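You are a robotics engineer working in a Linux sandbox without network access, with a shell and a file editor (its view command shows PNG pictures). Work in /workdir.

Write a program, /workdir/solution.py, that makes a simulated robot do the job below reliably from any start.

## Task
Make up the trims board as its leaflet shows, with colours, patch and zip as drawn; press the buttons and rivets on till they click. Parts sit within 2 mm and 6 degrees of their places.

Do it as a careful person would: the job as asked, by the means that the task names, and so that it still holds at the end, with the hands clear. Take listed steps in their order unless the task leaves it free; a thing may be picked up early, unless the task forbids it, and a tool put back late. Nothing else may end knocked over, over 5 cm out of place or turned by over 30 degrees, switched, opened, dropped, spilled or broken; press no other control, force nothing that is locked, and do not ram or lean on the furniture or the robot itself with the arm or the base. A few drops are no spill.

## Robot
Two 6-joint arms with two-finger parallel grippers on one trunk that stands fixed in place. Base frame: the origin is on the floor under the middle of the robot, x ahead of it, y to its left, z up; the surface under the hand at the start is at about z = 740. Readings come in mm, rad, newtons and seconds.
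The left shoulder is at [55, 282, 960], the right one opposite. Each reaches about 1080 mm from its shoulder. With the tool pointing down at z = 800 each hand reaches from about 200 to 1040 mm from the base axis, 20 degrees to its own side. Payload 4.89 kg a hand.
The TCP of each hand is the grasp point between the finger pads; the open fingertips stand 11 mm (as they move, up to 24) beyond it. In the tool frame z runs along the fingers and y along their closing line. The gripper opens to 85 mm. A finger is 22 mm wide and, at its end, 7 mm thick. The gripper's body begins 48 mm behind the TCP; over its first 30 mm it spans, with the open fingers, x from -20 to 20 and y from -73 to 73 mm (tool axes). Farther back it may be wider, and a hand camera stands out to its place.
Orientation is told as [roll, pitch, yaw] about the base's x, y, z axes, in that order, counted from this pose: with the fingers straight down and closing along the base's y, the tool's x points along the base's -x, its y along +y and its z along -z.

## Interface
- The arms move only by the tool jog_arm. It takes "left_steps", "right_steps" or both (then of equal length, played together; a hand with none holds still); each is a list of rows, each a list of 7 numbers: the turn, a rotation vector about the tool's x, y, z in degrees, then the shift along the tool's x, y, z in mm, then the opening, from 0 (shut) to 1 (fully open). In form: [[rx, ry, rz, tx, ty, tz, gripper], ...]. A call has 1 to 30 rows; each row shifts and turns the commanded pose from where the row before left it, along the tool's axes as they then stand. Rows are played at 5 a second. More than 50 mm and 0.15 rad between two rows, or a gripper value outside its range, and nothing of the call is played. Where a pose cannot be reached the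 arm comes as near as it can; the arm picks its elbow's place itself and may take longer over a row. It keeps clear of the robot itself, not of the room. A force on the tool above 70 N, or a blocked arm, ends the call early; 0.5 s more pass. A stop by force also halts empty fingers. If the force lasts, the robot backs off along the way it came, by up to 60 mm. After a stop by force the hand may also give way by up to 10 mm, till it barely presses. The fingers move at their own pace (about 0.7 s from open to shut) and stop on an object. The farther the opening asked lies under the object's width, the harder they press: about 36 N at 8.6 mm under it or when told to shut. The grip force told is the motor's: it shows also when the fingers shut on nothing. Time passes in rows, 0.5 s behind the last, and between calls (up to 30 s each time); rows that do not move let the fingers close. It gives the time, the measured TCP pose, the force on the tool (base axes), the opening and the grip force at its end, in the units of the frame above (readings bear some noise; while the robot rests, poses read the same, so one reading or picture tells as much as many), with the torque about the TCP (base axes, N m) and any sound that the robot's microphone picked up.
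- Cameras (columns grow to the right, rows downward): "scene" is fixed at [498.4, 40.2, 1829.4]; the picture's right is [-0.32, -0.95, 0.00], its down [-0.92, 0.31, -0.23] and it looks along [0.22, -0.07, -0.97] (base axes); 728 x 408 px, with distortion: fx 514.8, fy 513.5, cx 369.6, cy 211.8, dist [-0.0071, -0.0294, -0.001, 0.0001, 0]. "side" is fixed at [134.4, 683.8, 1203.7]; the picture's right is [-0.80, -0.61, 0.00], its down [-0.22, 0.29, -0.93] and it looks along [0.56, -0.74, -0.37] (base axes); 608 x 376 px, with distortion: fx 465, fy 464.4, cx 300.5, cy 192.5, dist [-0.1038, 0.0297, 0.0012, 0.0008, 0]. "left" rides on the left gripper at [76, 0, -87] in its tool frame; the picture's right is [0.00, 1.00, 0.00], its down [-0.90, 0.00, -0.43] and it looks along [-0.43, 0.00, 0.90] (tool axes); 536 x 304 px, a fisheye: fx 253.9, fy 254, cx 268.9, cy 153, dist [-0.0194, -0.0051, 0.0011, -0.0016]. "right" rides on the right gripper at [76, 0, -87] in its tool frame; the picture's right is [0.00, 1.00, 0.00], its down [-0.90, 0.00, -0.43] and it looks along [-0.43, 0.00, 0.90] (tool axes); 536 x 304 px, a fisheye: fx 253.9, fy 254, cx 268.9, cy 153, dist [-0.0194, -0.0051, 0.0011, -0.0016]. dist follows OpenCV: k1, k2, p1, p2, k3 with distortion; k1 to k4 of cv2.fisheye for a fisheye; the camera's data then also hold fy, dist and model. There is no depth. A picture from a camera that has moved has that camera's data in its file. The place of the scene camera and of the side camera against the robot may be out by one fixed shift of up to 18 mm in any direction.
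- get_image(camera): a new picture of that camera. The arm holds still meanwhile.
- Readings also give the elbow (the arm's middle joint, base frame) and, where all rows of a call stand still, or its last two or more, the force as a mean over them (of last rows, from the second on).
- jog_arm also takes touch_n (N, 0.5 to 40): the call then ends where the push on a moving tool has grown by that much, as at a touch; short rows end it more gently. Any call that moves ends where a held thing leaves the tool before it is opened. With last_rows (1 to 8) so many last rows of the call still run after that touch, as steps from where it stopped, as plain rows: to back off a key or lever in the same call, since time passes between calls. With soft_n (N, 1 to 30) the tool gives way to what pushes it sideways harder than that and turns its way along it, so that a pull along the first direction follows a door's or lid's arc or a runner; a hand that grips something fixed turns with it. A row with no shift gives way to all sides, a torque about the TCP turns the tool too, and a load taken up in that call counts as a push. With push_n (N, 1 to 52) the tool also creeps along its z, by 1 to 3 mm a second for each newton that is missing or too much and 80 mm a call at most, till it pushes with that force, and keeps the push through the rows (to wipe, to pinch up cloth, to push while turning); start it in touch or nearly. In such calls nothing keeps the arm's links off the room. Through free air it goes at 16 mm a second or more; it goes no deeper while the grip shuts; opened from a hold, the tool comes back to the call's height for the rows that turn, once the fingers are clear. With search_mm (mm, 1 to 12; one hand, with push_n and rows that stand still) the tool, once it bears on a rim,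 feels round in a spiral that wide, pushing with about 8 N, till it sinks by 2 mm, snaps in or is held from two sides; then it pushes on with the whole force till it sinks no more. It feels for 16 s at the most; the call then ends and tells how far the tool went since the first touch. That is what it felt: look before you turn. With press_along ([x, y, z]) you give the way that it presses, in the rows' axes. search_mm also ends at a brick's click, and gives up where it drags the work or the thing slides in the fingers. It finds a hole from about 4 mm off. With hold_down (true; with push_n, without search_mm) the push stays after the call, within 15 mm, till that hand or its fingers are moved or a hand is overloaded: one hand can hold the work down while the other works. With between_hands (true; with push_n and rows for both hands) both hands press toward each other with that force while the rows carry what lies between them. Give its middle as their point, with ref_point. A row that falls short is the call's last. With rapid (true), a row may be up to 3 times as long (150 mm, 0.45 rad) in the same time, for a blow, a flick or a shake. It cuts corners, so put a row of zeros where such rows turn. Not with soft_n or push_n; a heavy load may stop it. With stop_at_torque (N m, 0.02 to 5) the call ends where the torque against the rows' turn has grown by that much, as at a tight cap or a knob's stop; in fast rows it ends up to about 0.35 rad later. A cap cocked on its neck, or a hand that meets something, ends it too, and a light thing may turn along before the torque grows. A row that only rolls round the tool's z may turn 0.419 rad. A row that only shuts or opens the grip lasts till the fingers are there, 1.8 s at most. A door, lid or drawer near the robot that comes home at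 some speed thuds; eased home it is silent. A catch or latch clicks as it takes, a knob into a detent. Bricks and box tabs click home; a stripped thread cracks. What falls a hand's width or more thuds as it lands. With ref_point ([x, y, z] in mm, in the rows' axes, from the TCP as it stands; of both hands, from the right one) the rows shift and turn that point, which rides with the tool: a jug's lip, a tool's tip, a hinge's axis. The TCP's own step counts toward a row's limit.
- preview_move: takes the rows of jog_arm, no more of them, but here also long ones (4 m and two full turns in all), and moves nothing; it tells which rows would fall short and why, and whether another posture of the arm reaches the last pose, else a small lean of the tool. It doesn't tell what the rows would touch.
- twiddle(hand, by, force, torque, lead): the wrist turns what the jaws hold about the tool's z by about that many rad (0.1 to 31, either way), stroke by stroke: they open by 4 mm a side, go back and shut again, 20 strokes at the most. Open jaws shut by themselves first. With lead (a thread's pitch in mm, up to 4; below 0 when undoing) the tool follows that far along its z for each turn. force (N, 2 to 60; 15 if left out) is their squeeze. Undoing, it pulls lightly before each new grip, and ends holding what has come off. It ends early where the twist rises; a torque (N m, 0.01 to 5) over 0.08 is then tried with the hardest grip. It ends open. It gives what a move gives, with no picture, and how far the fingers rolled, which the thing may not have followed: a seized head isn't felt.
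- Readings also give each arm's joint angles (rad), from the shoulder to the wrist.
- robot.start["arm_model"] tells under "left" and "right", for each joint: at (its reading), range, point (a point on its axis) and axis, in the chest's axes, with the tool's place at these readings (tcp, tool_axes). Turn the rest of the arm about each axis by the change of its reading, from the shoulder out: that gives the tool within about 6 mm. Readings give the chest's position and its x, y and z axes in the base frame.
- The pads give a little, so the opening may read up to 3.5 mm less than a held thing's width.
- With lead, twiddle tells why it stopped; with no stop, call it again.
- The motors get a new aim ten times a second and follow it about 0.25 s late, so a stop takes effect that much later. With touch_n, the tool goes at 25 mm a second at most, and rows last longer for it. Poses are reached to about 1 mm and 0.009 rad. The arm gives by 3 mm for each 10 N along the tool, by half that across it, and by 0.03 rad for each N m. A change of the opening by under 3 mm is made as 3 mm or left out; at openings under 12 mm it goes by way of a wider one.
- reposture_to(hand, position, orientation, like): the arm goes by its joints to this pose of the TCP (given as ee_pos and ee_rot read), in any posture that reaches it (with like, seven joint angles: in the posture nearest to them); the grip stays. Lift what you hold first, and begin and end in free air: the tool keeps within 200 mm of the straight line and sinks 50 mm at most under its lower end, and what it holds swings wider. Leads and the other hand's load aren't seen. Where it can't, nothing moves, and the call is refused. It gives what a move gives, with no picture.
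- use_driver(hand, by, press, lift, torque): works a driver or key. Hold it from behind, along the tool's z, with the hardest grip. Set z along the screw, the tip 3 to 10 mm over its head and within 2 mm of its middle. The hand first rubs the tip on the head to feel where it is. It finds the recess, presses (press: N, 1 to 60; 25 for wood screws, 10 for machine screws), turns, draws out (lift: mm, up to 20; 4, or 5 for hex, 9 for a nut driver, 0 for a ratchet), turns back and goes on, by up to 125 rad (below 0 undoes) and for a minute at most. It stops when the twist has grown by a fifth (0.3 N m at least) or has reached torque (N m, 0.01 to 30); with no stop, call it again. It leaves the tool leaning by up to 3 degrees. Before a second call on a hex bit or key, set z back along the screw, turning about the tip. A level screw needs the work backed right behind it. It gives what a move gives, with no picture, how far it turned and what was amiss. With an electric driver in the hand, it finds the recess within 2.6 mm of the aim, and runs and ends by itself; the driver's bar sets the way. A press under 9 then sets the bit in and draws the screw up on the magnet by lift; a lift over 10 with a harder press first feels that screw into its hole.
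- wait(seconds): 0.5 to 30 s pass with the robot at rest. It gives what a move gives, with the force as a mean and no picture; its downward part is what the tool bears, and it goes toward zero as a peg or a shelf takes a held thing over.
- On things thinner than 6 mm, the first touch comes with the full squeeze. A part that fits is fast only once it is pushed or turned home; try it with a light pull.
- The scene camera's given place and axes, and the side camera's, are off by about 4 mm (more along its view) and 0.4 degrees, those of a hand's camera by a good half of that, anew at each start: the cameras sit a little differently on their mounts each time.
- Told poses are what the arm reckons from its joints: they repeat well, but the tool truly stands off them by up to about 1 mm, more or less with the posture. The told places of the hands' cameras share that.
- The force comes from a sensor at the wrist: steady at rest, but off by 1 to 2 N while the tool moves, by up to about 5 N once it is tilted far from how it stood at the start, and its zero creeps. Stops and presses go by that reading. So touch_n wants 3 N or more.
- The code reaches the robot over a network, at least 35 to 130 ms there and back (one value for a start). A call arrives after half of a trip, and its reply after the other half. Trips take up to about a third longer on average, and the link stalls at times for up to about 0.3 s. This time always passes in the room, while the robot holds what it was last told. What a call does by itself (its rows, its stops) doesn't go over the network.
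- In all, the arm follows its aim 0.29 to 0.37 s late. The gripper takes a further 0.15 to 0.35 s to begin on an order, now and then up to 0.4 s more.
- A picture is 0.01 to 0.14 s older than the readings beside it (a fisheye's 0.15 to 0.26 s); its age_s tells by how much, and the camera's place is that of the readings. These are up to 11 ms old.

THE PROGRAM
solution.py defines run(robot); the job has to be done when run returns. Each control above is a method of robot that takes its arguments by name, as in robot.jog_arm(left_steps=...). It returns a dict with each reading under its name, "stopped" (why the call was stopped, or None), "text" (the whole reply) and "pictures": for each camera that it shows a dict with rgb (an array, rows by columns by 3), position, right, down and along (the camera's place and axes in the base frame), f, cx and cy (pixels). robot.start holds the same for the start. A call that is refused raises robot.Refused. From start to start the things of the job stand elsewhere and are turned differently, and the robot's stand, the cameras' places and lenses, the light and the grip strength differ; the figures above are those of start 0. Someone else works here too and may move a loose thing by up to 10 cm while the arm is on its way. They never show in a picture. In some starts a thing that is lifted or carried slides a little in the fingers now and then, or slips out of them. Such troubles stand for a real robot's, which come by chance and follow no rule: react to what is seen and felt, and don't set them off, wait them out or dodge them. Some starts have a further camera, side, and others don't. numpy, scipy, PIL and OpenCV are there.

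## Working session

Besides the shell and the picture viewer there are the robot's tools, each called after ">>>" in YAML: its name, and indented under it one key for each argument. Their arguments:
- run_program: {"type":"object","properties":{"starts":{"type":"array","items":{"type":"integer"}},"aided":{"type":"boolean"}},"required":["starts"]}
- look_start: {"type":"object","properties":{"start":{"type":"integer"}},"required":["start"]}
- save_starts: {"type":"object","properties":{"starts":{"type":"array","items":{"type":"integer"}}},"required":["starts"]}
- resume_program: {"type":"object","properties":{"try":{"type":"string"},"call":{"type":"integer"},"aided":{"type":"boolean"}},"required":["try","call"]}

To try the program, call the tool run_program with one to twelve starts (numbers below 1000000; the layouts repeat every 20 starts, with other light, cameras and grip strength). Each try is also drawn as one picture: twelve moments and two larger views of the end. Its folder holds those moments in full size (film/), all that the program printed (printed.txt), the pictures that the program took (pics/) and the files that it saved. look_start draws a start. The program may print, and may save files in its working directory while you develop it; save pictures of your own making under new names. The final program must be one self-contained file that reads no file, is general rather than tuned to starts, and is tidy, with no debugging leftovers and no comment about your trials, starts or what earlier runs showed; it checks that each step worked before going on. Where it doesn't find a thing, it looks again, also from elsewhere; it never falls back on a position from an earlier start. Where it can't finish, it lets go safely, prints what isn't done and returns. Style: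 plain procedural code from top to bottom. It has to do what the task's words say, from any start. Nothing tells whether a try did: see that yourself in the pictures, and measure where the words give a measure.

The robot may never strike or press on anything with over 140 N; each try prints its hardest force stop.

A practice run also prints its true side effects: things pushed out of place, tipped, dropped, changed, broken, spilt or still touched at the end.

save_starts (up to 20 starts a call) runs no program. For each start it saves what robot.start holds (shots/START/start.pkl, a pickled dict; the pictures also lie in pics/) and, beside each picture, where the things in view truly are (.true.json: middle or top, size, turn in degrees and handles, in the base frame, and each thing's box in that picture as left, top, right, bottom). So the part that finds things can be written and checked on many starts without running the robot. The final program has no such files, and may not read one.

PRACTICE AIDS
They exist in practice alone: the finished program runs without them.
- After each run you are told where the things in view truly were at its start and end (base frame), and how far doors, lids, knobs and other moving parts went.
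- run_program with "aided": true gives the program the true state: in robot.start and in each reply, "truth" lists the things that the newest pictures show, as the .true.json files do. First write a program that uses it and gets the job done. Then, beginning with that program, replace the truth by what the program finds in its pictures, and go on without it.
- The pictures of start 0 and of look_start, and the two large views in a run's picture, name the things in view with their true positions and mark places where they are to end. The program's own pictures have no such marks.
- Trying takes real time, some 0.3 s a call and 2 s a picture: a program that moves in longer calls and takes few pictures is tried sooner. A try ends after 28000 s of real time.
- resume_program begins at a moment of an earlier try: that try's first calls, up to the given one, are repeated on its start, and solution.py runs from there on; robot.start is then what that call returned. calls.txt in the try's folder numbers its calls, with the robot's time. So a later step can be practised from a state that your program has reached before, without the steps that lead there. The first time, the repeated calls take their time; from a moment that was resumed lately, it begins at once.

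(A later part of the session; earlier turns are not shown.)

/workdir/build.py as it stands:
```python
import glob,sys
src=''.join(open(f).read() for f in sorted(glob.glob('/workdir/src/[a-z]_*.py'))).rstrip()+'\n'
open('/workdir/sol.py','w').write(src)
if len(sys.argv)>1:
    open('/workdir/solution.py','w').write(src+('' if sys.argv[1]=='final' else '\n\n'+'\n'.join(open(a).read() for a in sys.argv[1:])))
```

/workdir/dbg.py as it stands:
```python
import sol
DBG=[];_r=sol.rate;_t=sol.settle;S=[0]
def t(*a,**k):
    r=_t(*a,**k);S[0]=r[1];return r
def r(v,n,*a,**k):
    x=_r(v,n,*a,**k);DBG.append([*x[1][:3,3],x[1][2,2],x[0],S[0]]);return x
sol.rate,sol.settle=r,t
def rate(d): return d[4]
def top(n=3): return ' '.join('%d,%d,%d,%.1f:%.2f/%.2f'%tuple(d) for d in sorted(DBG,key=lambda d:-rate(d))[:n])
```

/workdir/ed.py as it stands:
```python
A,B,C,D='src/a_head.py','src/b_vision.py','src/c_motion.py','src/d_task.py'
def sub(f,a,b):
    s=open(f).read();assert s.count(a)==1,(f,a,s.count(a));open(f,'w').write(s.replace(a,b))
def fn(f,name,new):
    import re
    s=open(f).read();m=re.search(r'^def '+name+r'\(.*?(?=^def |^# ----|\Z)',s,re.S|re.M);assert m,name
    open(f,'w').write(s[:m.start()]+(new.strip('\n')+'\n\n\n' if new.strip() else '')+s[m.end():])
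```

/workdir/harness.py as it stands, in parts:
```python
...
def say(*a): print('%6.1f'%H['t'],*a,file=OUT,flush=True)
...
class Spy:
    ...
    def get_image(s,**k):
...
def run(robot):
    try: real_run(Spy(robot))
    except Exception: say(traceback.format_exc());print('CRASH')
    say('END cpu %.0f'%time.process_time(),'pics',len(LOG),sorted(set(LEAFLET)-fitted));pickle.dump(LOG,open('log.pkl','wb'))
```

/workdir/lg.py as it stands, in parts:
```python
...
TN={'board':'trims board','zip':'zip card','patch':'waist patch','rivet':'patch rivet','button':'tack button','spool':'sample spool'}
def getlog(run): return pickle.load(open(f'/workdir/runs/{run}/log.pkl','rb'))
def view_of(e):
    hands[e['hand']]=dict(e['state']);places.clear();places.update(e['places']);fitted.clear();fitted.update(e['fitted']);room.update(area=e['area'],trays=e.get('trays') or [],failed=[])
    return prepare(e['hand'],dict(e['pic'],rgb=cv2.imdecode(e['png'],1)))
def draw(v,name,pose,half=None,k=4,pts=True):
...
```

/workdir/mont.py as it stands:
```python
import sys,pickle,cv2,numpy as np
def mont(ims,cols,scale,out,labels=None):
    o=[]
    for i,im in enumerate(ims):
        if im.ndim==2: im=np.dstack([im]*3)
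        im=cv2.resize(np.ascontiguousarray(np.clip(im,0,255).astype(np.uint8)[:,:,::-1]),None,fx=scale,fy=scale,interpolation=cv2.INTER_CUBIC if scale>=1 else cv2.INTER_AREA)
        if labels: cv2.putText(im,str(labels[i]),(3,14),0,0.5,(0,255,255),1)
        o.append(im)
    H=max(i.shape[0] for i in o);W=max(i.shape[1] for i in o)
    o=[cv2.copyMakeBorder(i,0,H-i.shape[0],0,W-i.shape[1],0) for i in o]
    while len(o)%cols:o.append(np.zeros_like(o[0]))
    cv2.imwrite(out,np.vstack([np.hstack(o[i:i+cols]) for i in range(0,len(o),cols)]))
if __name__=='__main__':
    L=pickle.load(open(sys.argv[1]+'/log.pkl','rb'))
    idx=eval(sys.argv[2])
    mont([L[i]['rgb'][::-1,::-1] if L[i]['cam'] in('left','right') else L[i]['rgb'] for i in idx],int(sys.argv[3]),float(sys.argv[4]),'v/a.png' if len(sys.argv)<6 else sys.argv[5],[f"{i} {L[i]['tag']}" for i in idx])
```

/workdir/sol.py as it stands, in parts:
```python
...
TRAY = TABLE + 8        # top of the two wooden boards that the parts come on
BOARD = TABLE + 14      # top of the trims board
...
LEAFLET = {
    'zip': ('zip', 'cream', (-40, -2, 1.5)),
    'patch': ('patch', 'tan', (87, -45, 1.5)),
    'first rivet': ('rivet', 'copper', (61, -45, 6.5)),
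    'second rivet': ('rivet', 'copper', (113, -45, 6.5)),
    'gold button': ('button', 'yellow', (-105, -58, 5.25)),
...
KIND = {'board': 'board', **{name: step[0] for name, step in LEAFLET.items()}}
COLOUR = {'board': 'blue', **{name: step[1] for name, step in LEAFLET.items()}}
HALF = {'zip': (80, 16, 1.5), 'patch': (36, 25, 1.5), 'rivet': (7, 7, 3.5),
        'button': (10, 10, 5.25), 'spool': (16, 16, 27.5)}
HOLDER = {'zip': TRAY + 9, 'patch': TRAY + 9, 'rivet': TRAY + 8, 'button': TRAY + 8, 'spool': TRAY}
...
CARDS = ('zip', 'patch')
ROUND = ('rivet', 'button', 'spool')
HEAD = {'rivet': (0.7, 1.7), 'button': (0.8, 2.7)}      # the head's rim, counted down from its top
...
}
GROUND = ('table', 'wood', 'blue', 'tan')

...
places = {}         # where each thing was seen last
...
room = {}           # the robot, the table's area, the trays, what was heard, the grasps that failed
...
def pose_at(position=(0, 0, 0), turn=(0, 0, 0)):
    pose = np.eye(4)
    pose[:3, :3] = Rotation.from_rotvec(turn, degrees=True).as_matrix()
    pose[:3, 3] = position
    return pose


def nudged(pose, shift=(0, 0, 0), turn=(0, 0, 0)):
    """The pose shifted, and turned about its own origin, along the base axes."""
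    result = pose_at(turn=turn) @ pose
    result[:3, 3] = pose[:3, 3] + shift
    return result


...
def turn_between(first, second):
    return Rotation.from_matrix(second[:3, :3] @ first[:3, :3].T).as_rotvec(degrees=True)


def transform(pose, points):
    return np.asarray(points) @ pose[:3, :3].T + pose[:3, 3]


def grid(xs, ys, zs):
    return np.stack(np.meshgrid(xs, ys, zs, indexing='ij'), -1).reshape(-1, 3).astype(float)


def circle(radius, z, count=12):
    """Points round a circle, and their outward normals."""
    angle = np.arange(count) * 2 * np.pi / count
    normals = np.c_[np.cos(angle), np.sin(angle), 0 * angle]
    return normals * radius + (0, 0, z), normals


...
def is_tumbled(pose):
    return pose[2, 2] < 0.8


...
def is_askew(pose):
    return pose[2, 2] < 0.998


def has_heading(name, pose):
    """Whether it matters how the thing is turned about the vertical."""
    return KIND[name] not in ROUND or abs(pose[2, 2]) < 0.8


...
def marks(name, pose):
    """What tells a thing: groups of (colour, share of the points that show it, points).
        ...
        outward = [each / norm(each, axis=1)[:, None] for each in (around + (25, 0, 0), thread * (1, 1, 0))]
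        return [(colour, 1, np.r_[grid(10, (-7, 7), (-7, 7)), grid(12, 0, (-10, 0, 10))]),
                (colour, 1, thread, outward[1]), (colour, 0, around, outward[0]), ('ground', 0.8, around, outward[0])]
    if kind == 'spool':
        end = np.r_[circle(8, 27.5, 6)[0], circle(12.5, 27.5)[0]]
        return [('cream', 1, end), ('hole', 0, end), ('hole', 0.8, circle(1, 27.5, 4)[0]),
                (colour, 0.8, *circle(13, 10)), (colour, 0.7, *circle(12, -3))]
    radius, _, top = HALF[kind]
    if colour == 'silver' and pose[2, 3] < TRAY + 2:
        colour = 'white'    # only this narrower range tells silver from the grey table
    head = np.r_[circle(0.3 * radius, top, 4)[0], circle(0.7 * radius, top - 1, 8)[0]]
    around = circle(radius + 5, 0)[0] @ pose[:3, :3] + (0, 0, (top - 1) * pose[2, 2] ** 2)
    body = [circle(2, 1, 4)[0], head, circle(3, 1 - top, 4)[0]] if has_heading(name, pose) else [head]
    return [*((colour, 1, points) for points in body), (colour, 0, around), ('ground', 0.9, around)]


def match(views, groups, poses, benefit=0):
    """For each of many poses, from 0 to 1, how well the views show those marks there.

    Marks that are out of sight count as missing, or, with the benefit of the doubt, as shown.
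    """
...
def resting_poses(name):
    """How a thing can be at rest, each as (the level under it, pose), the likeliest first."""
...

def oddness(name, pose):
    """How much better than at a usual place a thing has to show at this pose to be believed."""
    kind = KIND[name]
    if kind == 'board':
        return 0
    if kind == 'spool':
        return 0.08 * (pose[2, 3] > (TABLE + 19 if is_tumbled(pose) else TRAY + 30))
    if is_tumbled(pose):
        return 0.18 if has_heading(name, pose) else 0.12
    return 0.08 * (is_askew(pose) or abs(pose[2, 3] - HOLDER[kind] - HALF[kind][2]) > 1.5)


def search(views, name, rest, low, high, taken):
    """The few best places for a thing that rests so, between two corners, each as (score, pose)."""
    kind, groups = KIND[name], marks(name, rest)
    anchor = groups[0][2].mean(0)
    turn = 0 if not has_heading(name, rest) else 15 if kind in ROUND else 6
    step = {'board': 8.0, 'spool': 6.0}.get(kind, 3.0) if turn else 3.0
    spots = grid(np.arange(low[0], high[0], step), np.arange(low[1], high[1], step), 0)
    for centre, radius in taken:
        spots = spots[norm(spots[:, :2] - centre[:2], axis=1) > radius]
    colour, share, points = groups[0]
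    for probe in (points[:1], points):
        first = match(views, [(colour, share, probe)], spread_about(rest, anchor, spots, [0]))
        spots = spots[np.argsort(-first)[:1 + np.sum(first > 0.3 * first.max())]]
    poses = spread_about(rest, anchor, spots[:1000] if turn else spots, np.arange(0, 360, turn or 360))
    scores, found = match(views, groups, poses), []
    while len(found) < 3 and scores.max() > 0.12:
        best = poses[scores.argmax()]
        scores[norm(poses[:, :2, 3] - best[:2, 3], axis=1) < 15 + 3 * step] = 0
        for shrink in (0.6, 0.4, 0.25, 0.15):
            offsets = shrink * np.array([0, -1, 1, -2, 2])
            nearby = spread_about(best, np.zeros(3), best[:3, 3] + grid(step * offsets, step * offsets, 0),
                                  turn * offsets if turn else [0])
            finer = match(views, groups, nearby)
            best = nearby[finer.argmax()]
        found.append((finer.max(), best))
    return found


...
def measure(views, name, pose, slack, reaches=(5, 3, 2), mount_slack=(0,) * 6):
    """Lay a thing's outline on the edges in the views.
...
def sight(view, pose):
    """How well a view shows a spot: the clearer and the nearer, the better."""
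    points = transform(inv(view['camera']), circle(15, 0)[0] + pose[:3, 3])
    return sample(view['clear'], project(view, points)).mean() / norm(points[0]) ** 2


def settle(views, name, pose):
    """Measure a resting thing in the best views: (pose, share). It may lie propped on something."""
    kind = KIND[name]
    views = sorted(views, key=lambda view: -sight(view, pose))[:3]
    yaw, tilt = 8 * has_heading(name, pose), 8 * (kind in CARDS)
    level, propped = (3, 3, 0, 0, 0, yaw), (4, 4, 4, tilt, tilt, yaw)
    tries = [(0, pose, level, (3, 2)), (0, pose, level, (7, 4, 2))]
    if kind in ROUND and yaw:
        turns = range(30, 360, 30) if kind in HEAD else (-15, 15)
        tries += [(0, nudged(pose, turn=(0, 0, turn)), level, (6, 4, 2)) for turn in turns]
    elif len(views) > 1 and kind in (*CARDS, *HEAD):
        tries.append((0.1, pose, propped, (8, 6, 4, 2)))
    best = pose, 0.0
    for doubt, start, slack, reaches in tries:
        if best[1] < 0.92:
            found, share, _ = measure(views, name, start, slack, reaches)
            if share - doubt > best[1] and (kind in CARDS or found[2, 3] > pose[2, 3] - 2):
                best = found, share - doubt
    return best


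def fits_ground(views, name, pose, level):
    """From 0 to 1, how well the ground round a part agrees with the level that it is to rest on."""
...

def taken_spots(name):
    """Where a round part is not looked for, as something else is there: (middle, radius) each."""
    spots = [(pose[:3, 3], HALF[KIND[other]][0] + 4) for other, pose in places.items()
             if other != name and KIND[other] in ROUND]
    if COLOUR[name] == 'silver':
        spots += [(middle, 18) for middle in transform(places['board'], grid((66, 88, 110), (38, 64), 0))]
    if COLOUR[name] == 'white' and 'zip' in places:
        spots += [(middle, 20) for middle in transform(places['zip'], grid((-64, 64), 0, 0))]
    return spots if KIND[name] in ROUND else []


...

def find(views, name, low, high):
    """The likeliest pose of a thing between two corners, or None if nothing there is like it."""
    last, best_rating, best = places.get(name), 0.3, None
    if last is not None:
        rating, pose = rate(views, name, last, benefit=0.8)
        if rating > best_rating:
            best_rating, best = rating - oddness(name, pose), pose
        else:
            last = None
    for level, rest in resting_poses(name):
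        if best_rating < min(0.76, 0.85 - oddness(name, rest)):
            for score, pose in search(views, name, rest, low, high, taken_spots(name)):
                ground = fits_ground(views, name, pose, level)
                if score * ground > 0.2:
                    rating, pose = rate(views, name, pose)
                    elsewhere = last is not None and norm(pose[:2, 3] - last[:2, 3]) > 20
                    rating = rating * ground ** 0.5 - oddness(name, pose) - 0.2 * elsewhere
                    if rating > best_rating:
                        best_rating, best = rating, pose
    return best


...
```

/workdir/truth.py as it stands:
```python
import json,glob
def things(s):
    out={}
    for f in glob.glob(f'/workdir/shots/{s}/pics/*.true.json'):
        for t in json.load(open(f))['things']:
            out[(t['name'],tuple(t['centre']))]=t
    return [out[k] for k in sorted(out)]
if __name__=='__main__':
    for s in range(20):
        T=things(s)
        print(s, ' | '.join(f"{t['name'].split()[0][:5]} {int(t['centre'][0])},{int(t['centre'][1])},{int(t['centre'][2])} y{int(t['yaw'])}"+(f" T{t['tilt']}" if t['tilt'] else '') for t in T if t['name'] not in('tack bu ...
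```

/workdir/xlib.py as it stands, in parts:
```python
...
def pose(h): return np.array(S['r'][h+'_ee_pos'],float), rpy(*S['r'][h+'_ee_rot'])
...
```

View /workdir/v/a.png

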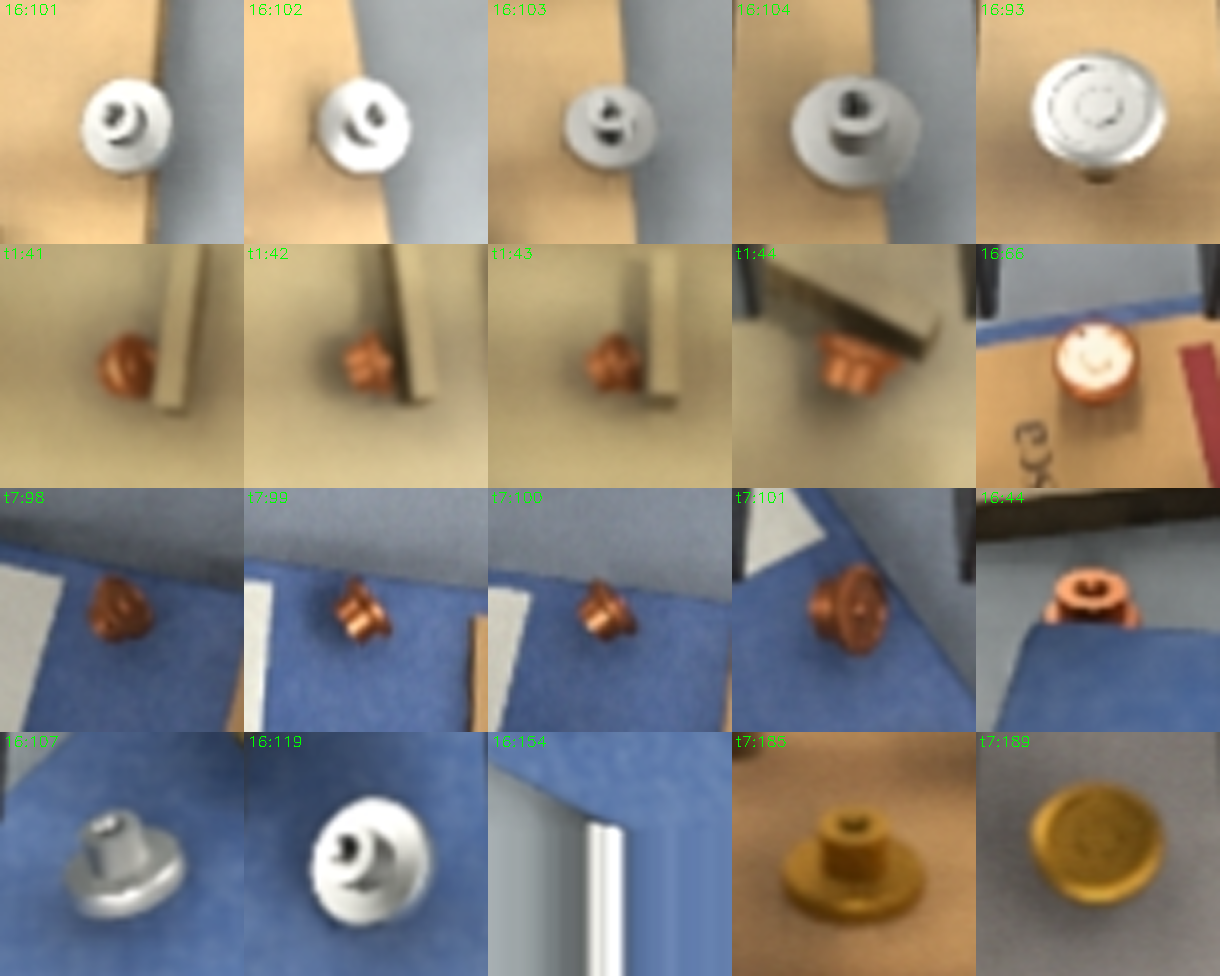

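```bash
cd /workdir && cat par.sh t7.py t10.py sv.py
```

```text
s=$1;shift;python3 build.py
OMP_NUM_THREADS=1 python3 $s 0 "$@" > o0.txt 2>&1 & sleep 2; OMP_NUM_THREADS=1 python3 $s 1 "$@" > o1.txt 2>&1; wait; cat o0.txt o1.txt
from lg import *
from truth import things
from dbg import DBG,top,rate
import off
def test(r,V):
    n=int(r.split('start')[1])%20;T=things(n);t0=time.time()
    for name in sorted(LEAFLET,key=lambda n:COLOUR[n] in('white','silver')):
        del DBG[:];P=find(V,name,*room['area'])
        if P is None: print(r,name,'NONE',top());continue
        places[name]=P
        q=min([t for t in T if t['name']==TN[KIND[name]]],key=lambda t:norm(t['centre'][:2]-P[:2,3]));e=norm(q['centre']-P[:3,3])
        if e>4.5 or max(map(rate,DBG))<.55: print(r,name,'%.0f'%e,q['centre'],top(),'%.0fs'%(time.time()-t0),flush=True)
CAL=pickle.load(open('cal.pkl','rb'))
for r in sorted(sum([glob.glob('runs/'+a) for a in sys.argv[2:]],[]))[int(sys.argv[1])::2]:
    r=r[5:]
    if r<'010':
        if 'start21' in r: continue
        L=off.load(r);off.setup(L)
        for h in SIDE: hands[h]['mount']=CAL[r,h]
        V=[off.mkview(p) for p in L if p['tag'] in('survey','mid')];room['area']=table_area(V);places.clear();places['board']=CAL[r,'left','B']
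    else:
        L=getlog(r);V=[view_of(e) for e in [e for e in L if 'survey' in e['stack']][:4]]
    test(r,V)
from lg import *
from dbg import DBG,top,rate
# known-hypothesis rating in all approach views
for r in sorted(sum([glob.glob('runs/'+a) for a in sys.argv[2:]],[]))[int(sys.argv[1])::2]:
    r=r[5:];L=getlog(r);first={}
    for i,e in enumerate(L):
        n=e['name']
        if 'approach' not in e['stack'] or n not in e['places']: continue
        v=view_of(e);P=places[n];t=true_of(e,n,P[:3,3])
        if t is None or norm(t['centre'][:2]-P[:2,3])>4: continue
        pose,share=settle([v],n,P);g=[match([v],[g],pose[None],.8)[0] for g in marks(n,pose)];rt=min(np.prod(g),.8)**.5*share
        err=norm(t['centre'][:2]-pose[:2,3])
        if rt<.75 or err>1.5: print(r,i,n,'lying'*int(is_tumbled(P)),'%.2f sh %.2f err %.1f'%(rt,share,err),np.array(g))
from lg import *
from truth import things
import off
CAL=pickle.load(open('cal.pkl','rb'))
def survey_views(r):
    if r<'010':
        L=off.load(r);off.setup(L)
        for h in SIDE: hands[h]['mount']=CAL[r,h]
        V=[off.mkview(p) for p in L if p['tag'] in('survey','mid')];room['area']=table_area(V);places.clear();places['board']=CAL[r,'left','B']
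    else:
        L=getlog(r);V=[view_of(e) for e in [e for e in L if 'survey' in e['stack']][:4]]
    return V
```

```bash
cd /workdir && cat > t20.py <<'E'
from lg import *
from dbg import DBG,top,rate
def tilt(P): return np.degrees(np.arccos(np.clip(P[2,2],-1,1)))
def err(n,P,T):
    if P is None: return 99,0,None
    c=transform(P,(0,0,2.5*(n=='zip')));t=min(T,key=lambda t:norm(t['centre']-c));d=abs(tilt(P)-t['tilt'])
    return norm(t['centre']-c),min(d,abs(180-tilt(P)-t['tilt'])) if 'spool' in n else d,t
N=[0,0,0]
for r in sorted(sum([glob.glob('runs/'+a) for a in sys.argv[2:]],[]))[int(sys.argv[1])::2]:
    r=r[5:]
    if not os.path.exists(f'runs/{r}/log.pkl'): continue
    L=getlog(r);i=0
    while i<len(L):
        e=L[i];n=e['name']
        if not(('close_views' in e['stack'] and 'approach' in e['stack']) or (r[:3]=='014' and e['stack']==[] and n)): i+=1;continue
        E=L[i:i+3];i0=i;i+=3
        V=[view_of(x) for x in E];room['trays']=e.get('trays') or []
        fit_=[places[f][:3,3] for f in fitted]
        T=[t for x in L[i0:i0+4] for t in x['truth'] or [] if t['name']==TN[KIND[n]] and not any(norm(f-t['centre'])<5 for f in fit_)]
        if not T: continue
        if n not in places: places[n]=pose_at(min(T,key=lambda t:norm(t['centre']-V[2]['tool'][:3,3]))['centre']);old=places.pop(n)
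        else: old=places[n]
        s='';bad1=False
        if 'survey' in L[i0-1]['stack']:
            k=i0-1
            while 'survey' in L[k]['stack']: k-=1
            S=[view_of(x) for x in L[k+1:i0][-(8 if (i0-k-1) in(8,16) else 4):]];view_of(e);places.pop(n,None)
            del DBG[:];P=find(S,n,*room['area']);d,a,t=err(n,P,T);bad1=d>15
            s='survey %.0f/%.0f'%(d,a)+(' '+top(2) if bad1 else '')
            if P is not None and norm(P[:3,3]-old[:3,3])<40: places[n]=P
        del DBG[:];c=old[:2,3];P=find(V,n,c-120,c+120);d,a,t=err(n,P,T);bad=d>2.5 or a>8
        N[0]+=1;N[1]+=bad1;N[2]+=bad
        if bad or bad1: print(r[:3]+r[9:],i0,n,s,'| close %.1f/%.0f'%(d,a),t and (t['centre'],t['tilt']),top(2) if bad else '',flush=True)
print(N)
E
time bash par.sh t20.py '01[4-9]*' '02*'
```

```text
01912 116 green spool survey 6/13 | close 6.6/13 ([743.0, -181.0, 761.0], 77) 742,-179,763,0.0:0.60/0.67 744,-177,755,0.0:0.59/0.66
01912 127 green spool survey 4/13 | close 6.7/13 ([743.0, -181.0, 761.0], 77) 741,-178,763,0.0:0.63/0.71 741,-178,763,0.0:0.63/0.70
02011 37 zip survey 99/0 725,-102,743,-1.0:0.21/0.35 721,-97,748,-1.0:0.20/0.38 | close 1.2/3 ([403.0, -370.0, 743.0], 177) 
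02011 65 zip survey 99/0 723,-97,748,-1.0:0.21/0.39 859,402,758,-1.0:0.18/0.48 | close 0.8/3 ([403.0, -370.0, 743.0], 177) 
02011 75 zip survey 15/1 403,-363,758,-1.0:0.72/0.88 408,-358,752,-1.0:0.71/0.97 | close 0.8/3 ([403.0, -370.0, 743.0], 177) 
02011 93 zip survey 99/0 858,383,758,-1.0:0.17/0.41 726,-102,743,-1.0:0.16/0.29 | close 1.1/3 ([403.0, -370.0, 743.0], 177) 
02011 121 zip survey 99/0 721,-96,749,-1.0:0.21/0.37 727,-98,746,-1.0:0.19/0.34 | close 0.8/1 ([403.0, -370.0, 743.0], 177) 
0221 41 second rivet  | close 2.4/61 ([821.0, 133.0, 754.0], 61) 820,132,753,0.5:0.69/0.77 820,130,753,1.0:0.69/0.77
0227 53 second rivet survey 3/61 | close 2.6/61 ([765.0, 27.0, 746.0], 61) 764,26,743,1.0:0.67/0.76 764,26,743,1.0:0.67/0.76
0227 80 second rivet survey 90/180 762,-121,757,-1.0:0.44/0.62 806,-152,758,-1.0:0.22/0.53 | close 91.5/180 ([786.0, -35.0, 757.0], 0) 756,-121,765,-1.0:0.59/0.68 756,-121,765,-1.0:0.59/0.68
0227 98 second rivet survey 2/65 | close 1.6/65 ([825.0, -75.0, 760.0], 65) 824,-74,759,0.5:0.50/0.87 824,-76,760,1.0:0.38/0.56
0227 117 second rivet survey 76/119 759,-115,765,-1.0:0.45/0.52 810,-142,757,-1.0:0.28/0.66 | close 75.5/119 ([823.0, -74.0, 760.0], 61) 759,-114,765,-1.0:0.71/0.81 759,-114,765,-1.0:0.60/0.69
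0227 143 second rivet survey 80/119 752,-120,765,-1.0:0.48/0.56 802,-149,757,-1.0:0.29/0.69 | close 79.6/119 ([778.0, -45.0, 760.0], 61) 752,-120,765,-1.0:0.71/0.79 752,-120,765,-1.0:0.61/0.69
[67, np.int64(8), np.int64(8)]
02216 101 silver button survey 4/180 | close 3.9/180 ([705.0, 180.0, 753.0], 180) 704,179,749,1.0:0.64/0.72 704,179,746,1.0:0.59/0.66
02216 116 silver button survey 5/148 | close 4.8/148 ([620.0, 58.0, 764.0], 148) 621,56,760,0.7:0.79/0.90 620,57,759,1.0:0.71/0.80
02216 124 silver button survey 4/155 | close 3.8/155 ([617.0, 56.0, 763.0], 155) 616,55,759,1.0:0.76/0.85 616,55,759,1.0:0.76/0.85
02216 138 silver button survey 4/152 | close 3.4/103 ([627.0, 59.0, 763.0], 152) 624,57,760,0.7:0.53/0.60 624,58,759,1.0:0.43/0.48
02216 154 silver button survey 93/105 685,86,759,-1.0:0.47/0.76 643,-50,759,-1.0:0.46/0.76 | close 99.0/0 None 680,86,760,0.7:0.31/0.50 698,83,759,-1.0:0.31/0.44
02216 161 silver button survey 6/180 | close 99.0/0 None 697,81,758,-1.0:0.25/0.40 697,84,760,0.7:0.25/0.54
[31, np.int64(1), np.int64(6)]
real	4m29.168s
user	6m37.872s
sys	0m4.319s
```

```bash
cd /workdir && python3 - <<'E'
from ed import *
sub(B,'''    head = np.r_[circle(0.3 * radius, top, 4)[0], circle(0.7 * radius, top - 1, 8)[0]]
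    around = circle(radius + 5, 0)[0] @ pose[:3, :3] + (0, 0, (top - 1) * pose[2, 2] ** 2)
    body = [circle(2, 1, 4)[0], head, circle(3, 1 - top, 4)[0]] if has_heading(name, pose) else [head]
    return [*((colour, 1, points) for points in body), (colour, 0, around), ('ground', 0.9, around)]
''','''    head = np.r_[circle(0.3 * radius, top, 4)[0], circle(0.7 * radius, top - 1, 8)[0]]
    around = circle(radius + 5, 0)[0] @ pose[:3, :3] + (0, 0, (top - 1) * pose[2, 2] ** 2)
    if has_heading(name, pose):
        body = [(colour, 1, points) for points in (circle(2, 1, 4)[0], head, circle(3, 1 - top, 4)[0])]
    else:
        body = [(colour, 0.9, np.r_[head, circle(0.9 * radius, top - 2, 6)[0]])]    # the rim is free of glare
    if colour != 'black' and not is_tumbled(pose):
        body.append(('hole', 0, head[:4]))
    return [*body, (colour, 0, around), ('ground', 0.9, around)]
''')
sub(A,"GROUND = ('table', 'wood', 'blue', 'tan')","GROUND = ('table', 'wood', 'blue', 'tan', 'white')")
sub(B,'''def oddness(name, pose):''','''def nearest_rest(name, pose):
    """Of the resting poses at the same spot and heading, the one that is most like this pose."""
    rests = []
    for _, rest in resting_poses(name):
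        turn = pose[:2, :3] @ rest[:2, :3].T
        yaw = np.degrees(np.arctan2(turn[1, 0] - turn[0, 1], np.trace(turn)))
        rests.append(nudged(rest, (*pose[:2, 3], 0), (0, 0, yaw)))
    return min(rests, key=lambda rest: abs(rest[2, 3] - pose[2, 3]) + norm(turn_between(rest, pose)))


def oddness(name, pose):''')
fn(B,'settle','''
def settle(views, name, pose):
    """Measure a resting thing in the best views: (pose, share). It may lie propped on something."""
    kind, rest = KIND[name], nearest_rest(name, pose)
    views = sorted(views, key=lambda view: -sight(view, pose))[:3]
    yaw, tilt = 8 * has_heading(name, pose), 8 * (kind in CARDS)
    level, propped = (3, 3, 0, 0, 0, yaw), (4, 4, 4, tilt, tilt, yaw)
    tries = [(0, rest, level, (3, 2)), (0, rest, level, (7, 4, 2))]
    if kind in ROUND and yaw:
        turns = range(30, 360, 30) if kind in HEAD else (-15, 15)
        tries += [(0, nudged(rest, turn=(0, 0, turn)), level, (6, 4, 2)) for turn in turns]
    elif kind in (*CARDS, *HEAD):
        tries.append((0.1, pose, propped if len(views) > 1 else level, (8, 6, 4, 2)))
    best = pose, 0.0
    for doubt, start, slack, reaches in tries:
        if best[1] < 0.92:
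            found, share, _ = measure(views, name, start, slack, reaches)
            if share - doubt > best[1] and (kind in CARDS or found[2, 3] > pose[2, 3] - 2 or not doubt):
                best = found, share - doubt
    return best
''')
fn(B,'taken_spots','''
def is_vacant(name, spots):
    """For each of these spots, whether the part may be there, as nothing like it is known to be."""
    taken = [(pose[:3, 3], HALF[KIND[other]][0] + 4) for other, pose in places.items()
             if other != name and KIND[other] in ROUND]
    if COLOUR[name] == 'silver':
        taken += [(middle, 18) for middle in transform(places['board'], grid((66, 88, 110), (38, 64), 0))]
    if COLOUR[name] in ('white', 'silver') and 'zip' in places:
        taken += [(middle, 20) for middle in transform(places['zip'], grid((-64, 64), 0, 0))]
    vacant = np.ones(len(spots), bool)
    for middle, radius in taken if KIND[name] in ROUND else ():
        vacant &= norm(spots[:, :2] - middle[:2], axis=1) > radius
    return vacant
''')
sub(B,"def search(views, name, rest, low, high, taken):","def search(views, name, rest, low, high):")
sub(B,'''    for centre, radius in taken:
        spots = spots[norm(spots[:, :2] - centre[:2], axis=1) > radius]
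''','''    spots = spots[is_vacant(name, spots)]
''')
sub(B,"low, high, taken_spots(name)):","low, high):")
sub(B,'''                    if rating > best_rating:
                        best_rating, best = rating, pose''','''                    if rating > best_rating and is_vacant(name, pose[None, :3, 3])[0]:
                        best_rating, best = rating, pose''')
E
time bash par.sh t20.py '01[4-9]*' '022*'
```

```text
0141 32 second rivet  | close 5.1/180 ([554.0, 310.0, 743.0], 0) 554,310,748,-1.0:0.59/0.66 555,310,745,0.5:0.55/0.64
01912 116 green spool survey 6/13 | close 6.6/13 ([743.0, -181.0, 761.0], 77) 742,-179,763,0.0:0.60/0.67 744,-177,755,0.0:0.59/0.66
01912 127 green spool survey 4/13 | close 6.7/13 ([743.0, -181.0, 761.0], 77) 741,-178,763,0.0:0.63/0.71 741,-178,763,0.0:0.63/0.70
0221 56 second rivet survey 3/61 | close 3.2/61 ([826.0, 139.0, 751.0], 0) 827,139,753,0.5:0.73/0.82 827,139,753,0.5:0.73/0.82
0221 71 second rivet  | close 2.7/61 ([693.0, 128.0, 743.0], 0) 693,128,745,0.5:0.74/0.83 692,127,748,-1.0:0.63/0.71
0227 33 first rivet survey 99/0 787,262,763,-1.0:0.55/0.61 764,27,747,-1.0:0.31/0.61 | close 99.0/0 None 786,262,764,-1.0:0.61/0.68 787,262,763,-1.0:0.43/0.48
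0227 53 second rivet survey 99/0 765,27,745,0.5:0.36/0.84 763,25,751,-1.0:0.34/0.58 | close 0.9/0 ([765.0, 27.0, 746.0], 61) 
0227 57 second rivet  | close 2.8/61 ([770.0, 32.0, 743.0], 0) 770,31,745,0.5:0.71/0.80 769,31,748,-1.0:0.58/0.65
0227 80 second rivet survey 6/180 | close 3.5/61 ([786.0, -35.0, 757.0], 0) 785,-32,759,0.5:0.68/0.76 756,-121,765,-1.0:0.60/0.68
0227 98 second rivet survey 99/0 760,-113,761,-1.0:0.44/0.60 759,-135,757,-1.0:0.28/0.62 | close 1.1/4 ([825.0, -75.0, 760.0], 65) 
0227 117 second rivet survey 99/0 759,-115,765,-1.0:0.45/0.52 811,-142,757,-1.0:0.28/0.68 | close 99.0/0 None 759,-114,765,-1.0:0.61/0.69 828,-75,757,-1.0:0.29/0.51
0227 143 second rivet survey 99/0 778,-44,762,-1.0:0.39/0.71 800,-149,757,-1.0:0.29/0.66 | close 0.3/0 ([778.0, -45.0, 760.0], 61) 
0227 165 second rivet survey 1/0 | close 2.9/61 ([677.0, -23.0, 757.0], 0) 677,-23,759,0.5:0.68/0.76 767,-113,765,-1.0:0.60/0.72
[52, np.int64(5), np.int64(10)]
02216 45 second rivet  | close 2.9/61 ([517.0, 198.0, 743.0], 0) 517,198,745,0.5:0.76/0.85 516,197,747,-1.0:0.57/0.65
02216 60 second rivet survey 5/180 | close 5.3/180 ([531.0, 140.0, 743.0], 0) 530,140,748,-1.0:0.56/0.71 530,140,748,-1.0:0.56/0.71
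02216 80 gold button survey 99/0 697,156,746,0.7:0.39/0.89 697,157,753,-1.0:0.34/0.54 | close 0.3/0 ([697.0, 157.0, 747.0], 49) 
02216 84 gold button  | close 3.2/49 ([557.0, 170.0, 745.0], 0) 559,171,746,0.7:0.76/0.85 556,170,753,-1.0:0.64/0.71
02216 116 silver button survey 1/32 | close 3.9/99 ([620.0, 58.0, 764.0], 148) 621,56,760,0.7:0.79/0.90 619,57,766,-1.0:0.51/0.57
02216 124 silver button survey 4/155 | close 3.1/106 ([617.0, 56.0, 763.0], 155) 618,54,760,0.7:0.73/0.82 617,55,764,-1.0:0.60/0.67
02216 138 silver button survey 4/152 | close 3.4/103 ([627.0, 59.0, 763.0], 152) 624,57,760,0.7:0.53/0.60 629,59,759,-1.0:0.38/0.42
02216 154 silver button survey 99/0 655,-54,759,-1.0:0.53/0.74 639,-51,759,1.0:0.31/0.51 | close 99.0/0 None 593,86,754,0.7:0.27/0.51 589,82,753,-1.0:0.22/0.37
02216 161 silver button survey 99/0 862,-449,746,0.7:0.27/0.55 863,-446,745,1.0:0.17/0.52 | close 99.0/0 None 682,87,760,0.7:0.31/0.58 697,81,758,-1.0:0.29/0.39
[25, np.int64(3), np.int64(8)]
real	3m6.226s
user	5m27.359s
sys	0m2.973s
```

```bash
cd /workdir && python3 - <<'E'
from ed import *
sub(B,'''    if colour != 'black' and not is_tumbled(pose):
        body.append(('hole', 0, head[:4]))
''','')
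E
cat > t21.py <<'E'
from lg import *
from dbg import DBG,top
def show(run,idx,n,c,tilt,yaw=0):
    L=getlog(run);V=[view_of(L[i]) for i in idx];P=nudged(pose_at(c,(0,-tilt,0)),turn=(0,0,yaw))
    pose,share=settle(V,n,P);print(run,n,pose[:3,3],'share %.2f'%share,np.array([match(V,[g],pose[None])[0] for g in marks(n,pose)]),fits_ground(V,n,pose,TRAY))
    return [draw(v,n,pose,25,5) for v in V]
ims=show('022_start16',(101,102,103),'silver button',(705,180,753.25),180)+show('022_start16',(101,102,103),'silver button',(704,179,749),0)
ims+=show('022_start1',(41,42,43),'second rivet',(821,133,753.7),61)+show('022_start7',(117,118,119),'second rivet',(823,-74,759.7),61)
mont(ims,3,1,'v/a.png')
E
rm -f v/a.png; python3 t21.py;time bash par.sh t20.py '01[4-9]*' '022*'
```

```text
022_start16 silver button [705.12 179.67 753.25] share 0.96 [1.   0.36 1.  ] 1.0
022_start16 silver button [705.6  179.9  745.25] share 0.63 [0.99 0.9  1.  ] 1.0
022_start1 second rivet [820.72 132.31 753.7 ] share 0.76 [1.   1.   1.   0.99 1.  ] 1.0
022_start7 second rivet [823.07 -73.79 759.7 ] share 0.79 [0.99 0.18 0.66 1.   1.  ] 0.0
01912 116 green spool survey 6/13 | close 6.6/13 ([743.0, -181.0, 761.0], 77) 742,-179,763,0.0:0.60/0.67 744,-177,755,0.0:0.59/0.66
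01912 127 green spool survey 4/13 | close 6.7/13 ([743.0, -181.0, 761.0], 77) 741,-178,763,0.0:0.63/0.71 741,-178,763,0.0:0.63/0.70
0221 41 second rivet  | close 2.4/61 ([821.0, 133.0, 754.0], 61) 820,132,753,0.5:0.69/0.77 820,130,753,1.0:0.69/0.77
0227 33 first rivet survey 3/61 | close 99.0/0 None 786,262,759,1.0:0.86/0.97 786,262,759,1.0:0.77/0.86
0227 53 second rivet survey 3/61 | close 2.6/61 ([765.0, 27.0, 746.0], 61) 764,27,745,0.5:0.65/0.77 764,26,743,1.0:0.59/0.76
0227 98 second rivet survey 99/0 760,-113,761,-1.0:0.44/0.60 759,-135,757,-1.0:0.28/0.62 | close 1.1/4 ([825.0, -75.0, 760.0], 65) 
0227 117 second rivet survey 99/0 759,-115,765,-1.0:0.45/0.52 811,-142,757,-1.0:0.28/0.68 | close 99.0/0 None 759,-114,765,-1.0:0.61/0.69 828,-75,757,-1.0:0.29/0.51
0227 143 second rivet survey 3/61 | close 3.0/61 ([778.0, -45.0, 760.0], 61) 778,-44,759,0.5:0.70/0.81 778,-43,757,1.0:0.62/0.75
[52, np.int64(2), np.int64(7)]
02216 80 gold button survey 99/0 697,156,746,0.7:0.39/0.89 698,157,745,1.0:0.36/0.60 | close 0.3/0 ([697.0, 157.0, 747.0], 49) 
02216 101 silver button survey 4/180 | close 7.8/180 ([705.0, 180.0, 753.0], 180) 705,179,745,1.0:0.59/0.66 705,179,753,-1.0:0.58/0.97
02216 116 silver button survey 5/148 | close 4.8/148 ([620.0, 58.0, 764.0], 148) 621,56,760,0.7:0.79/0.90 620,57,759,1.0:0.71/0.80
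02216 124 silver button survey 4/155 | close 3.8/155 ([617.0, 56.0, 763.0], 155) 616,55,759,1.0:0.76/0.85 616,55,759,1.0:0.76/0.85
02216 138 silver button survey 4/152 | close 3.4/103 ([627.0, 59.0, 763.0], 152) 624,57,760,0.7:0.53/0.60 624,58,759,1.0:0.43/0.48
02216 154 silver button survey 99/0 655,-54,759,-1.0:0.53/0.74 759,-290,761,1.0:0.22/0.45 | close 99.0/0 None 593,86,754,0.7:0.27/0.51 589,82,753,-1.0:0.22/0.37
02216 161 silver button survey 99/0 862,-449,746,0.7:0.27/0.55 817,261,745,-1.0:0.16/0.29 | close 99.0/0 None 682,87,760,0.7:0.31/0.58 697,81,758,-1.0:0.29/0.39
[25, np.int64(3), np.int64(6)]
real	3m2.813s
user	5m14.950s
sys	0m2.389s
```

View /workdir/v/a.png

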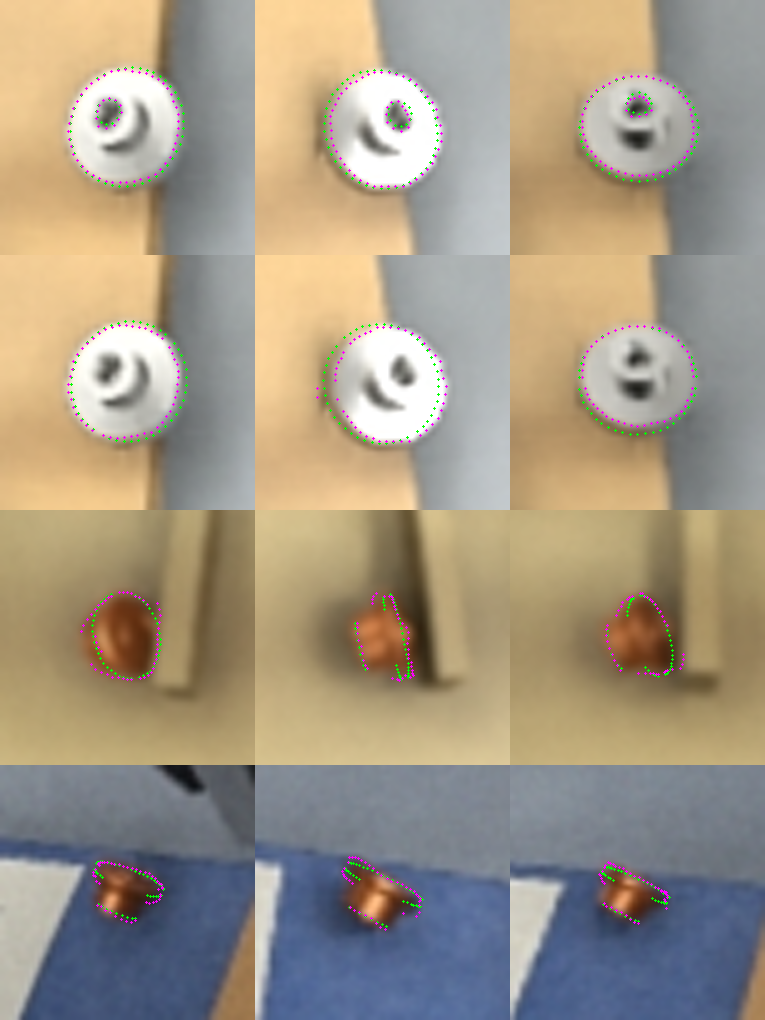

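```bash
cd /workdir && python3 - <<'E'
from ed import *
sub(B,"pose[2, 3] < TRAY + 2:","pose[2, 3] < BOARD + 2:")
sub(B,'''    head = np.r_[circle(0.3 * radius, top, 4)[0], circle(0.7 * radius, top - 1, 8)[0]]
''','')
sub(B,'''        body = [(colour, 1, points) for points in (circle(2, 1, 4)[0], head, circle(3, 1 - top, 4)[0])]
    else:
        body = [(colour, 0.9, np.r_[head, circle(0.9 * radius, top - 2, 6)[0]])]    # the rim is free of glare
''','''        body = [(colour, 1, circle(*ring)[0]) for ring in ((2, 0.5, 4), (0.65 * radius, top - 1.8, 8), (2.5, 1.5 - top, 4))]
    else:
        rings = (0.3 * radius, top, 4), (0.7 * radius, top - 1, 8), (0.9 * radius, top - 2, 6)
        body = [(colour, 0.9, np.concatenate([circle(*ring)[0] for ring in rings]))]
''')
sub(B,'''    if is_tumbled(pose):
        return 0.18 if has_heading(name, pose) else 0.12
    return 0.08 * (is_askew(pose) or abs(pose[2, 3] - HOLDER[kind] - HALF[kind][2]) > 1.5)''','''    if is_tumbled(pose) and has_heading(name, pose):
        return 0.15
    return 0.11 * (is_askew(pose) or abs(pose[2, 3] - HOLDER[kind] - HALF[kind][2]) > 1.5)''')
E
time bash par.sh t20.py '01[4-9]*' '022*'
```

```text
01912 116 green spool survey 6/13 | close 6.6/13 ([743.0, -181.0, 761.0], 77) 742,-179,763,0.0:0.60/0.67 744,-177,755,0.0:0.59/0.66
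01912 127 green spool survey 4/13 | close 6.7/13 ([743.0, -181.0, 761.0], 77) 741,-178,763,0.0:0.63/0.71 741,-178,763,0.0:0.63/0.70
0221 41 second rivet  | close 2.4/61 ([821.0, 133.0, 754.0], 61) 820,130,753,1.0:0.69/0.77 820,130,753,1.0:0.69/0.77
0227 33 first rivet survey 3/61 | close 99.0/0 None 786,262,759,1.0:0.86/0.97 786,262,759,1.0:0.77/0.86
0227 53 second rivet survey 99/0 765,27,745,0.5:0.42/0.83 763,25,743,1.0:0.40/0.67 | close 0.9/0 ([765.0, 27.0, 746.0], 61) 
0227 98 second rivet survey 99/0 760,-113,761,-1.0:0.44/0.60 759,-135,757,-1.0:0.28/0.62 | close 1.1/4 ([825.0, -75.0, 760.0], 65) 
0227 117 second rivet survey 99/0 759,-115,765,-1.0:0.45/0.52 811,-142,757,-1.0:0.28/0.68 | close 0.4/0 ([823.0, -74.0, 760.0], 61) 
[52, np.int64(3), np.int64(4)]
02216 116 silver button survey 5/148 | close 3.9/99 ([620.0, 58.0, 764.0], 148) 621,56,760,0.7:0.81/0.90 620,57,759,1.0:0.71/0.80
02216 124 silver button survey 4/155 | close 3.8/155 ([617.0, 56.0, 763.0], 155) 616,55,759,1.0:0.76/0.85 616,55,759,1.0:0.76/0.85
02216 138 silver button survey 4/152 | close 3.3/103 ([627.0, 59.0, 763.0], 152) 624,57,760,0.7:0.52/0.58 624,58,759,1.0:0.43/0.48
02216 154 silver button survey 99/0 655,-54,759,-1.0:0.53/0.74 507,439,754,0.7:0.24/0.56 | close 99.0/0 None 589,87,745,-1.0:0.16/0.34 589,87,745,1.0:0.14/0.29
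02216 161 silver button survey 99/0 861,-444,753,-1.0:0.24/0.52 866,-447,746,0.7:0.17/0.52 | close 99.0/0 None 697,81,758,-1.0:0.29/0.39 698,88,759,1.0:0.27/0.40
[25, np.int64(2), np.int64(5)]
real	3m40.304s
user	5m49.842s
sys	0m2.422s
```

```bash
cd /workdir && time bash par.sh t7.py '00[89]*' '01*' '02[02]*'
```

```text
010_start5 gold button 1 [913.0, 212.0, 761.0] 912,211,761,1.0:0.51/0.61 916,209,753,1.0:0.48/0.57 913,210,759,1.0:0.44/0.52 3s
008_start25 yellow spool 1 [862.0, -345.0, 775.0] 863,-347,767,1.0:0.55/0.80 861,-346,775,1.0:0.49/0.91 5s
009_start31 patch 1 [646.0, 287.0, 758.0] 646,285,755,1.0:0.53/0.99 645,285,758,1.0:0.52/0.98 645,285,757,1.0:0.48/0.90 5s
009_start37 white spool NONE 941,-86,763,0.0:0.36/0.46 918,-223,763,0.0:0.34/0.54 948,-87,755,0.0:0.23/0.31
real	7m50.349s
user	15m24.761s
sys	0m1.720s
```

```bash
cd /workdir && python3 - <<'E'
s=open('harness.py').read()
s=s.replace("    say('END cpu","""    T=robot.get_image(camera='scene').get('truth') or []
    b=[t for t in T if t['name']=='trims board']
    if b:
        Bp=pose_at((*b[0]['centre'][:2],BOARD),(0,0,b[0]['yaw']));o=[]
        for n,(k,_,p) in LEAFLET.items():
            d=transform(Bp,p);t=min([t for t in T if t['name']==TN[k]],key=lambda t:norm(t['centre']-d),default=None)
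            if t is None: o.append(n+' unseen');continue
            e=norm((t['centre']-d)[:2]);dz=t['centre'][2]-dict(zip=758,patch=755,button=759,rivet=761,spool=781)[k]
            if e>2.2 or abs(dz)>.6 or t['tilt']%180>2 or k in CARDS and abs((t['yaw']-b[0]['yaw']+180)%360-180)>2: o.append(f"{n} {e:.1f} dz {dz} tilt {t['tilt']}")
        say('RESULT',o or 'ok')
    say('END cpu""")
open('harness.py','w').write(s)
E
cat > rep.sh <<'E'
for d in runs/$1_*; do echo "--- $d"; python3 - $d <<'P'
import sys,re,numpy as np
for l in open(sys.argv[1]+'/dev.txt'):
    if '==' in l: cur=l.split('==')[1].strip();continue
    if 'new place' in l and 'trims' not in l or 'set down' in l: continue
    m=re.search(r'approach pic.*true-est \[(.*?)\]',l)
    if m:
        e=np.array(m[1].split(),float)-(0,0,2.5*(cur=='zip'))
        if np.linalg.norm(e)<2: continue
    elif 'approach pic' in l: continue
    if 'press z' in l and float(re.findall(r'[-\d.]+',l)[-1])<45: continue
    if 'left the tool' in l: continue
    print(re.sub(' +',' ',l.rstrip())[:150],'<'+cur+'>' if 'cur' in dir() and 'END' not in l and 'RES' not in l else '')
P
done
E
python3 build.py harness.py; cat runs/022_start7/printed.txt | head -3
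```

```text
Looking again: practice.
Looking again: the second rivet is not where it was.
Looking again: practice.
```

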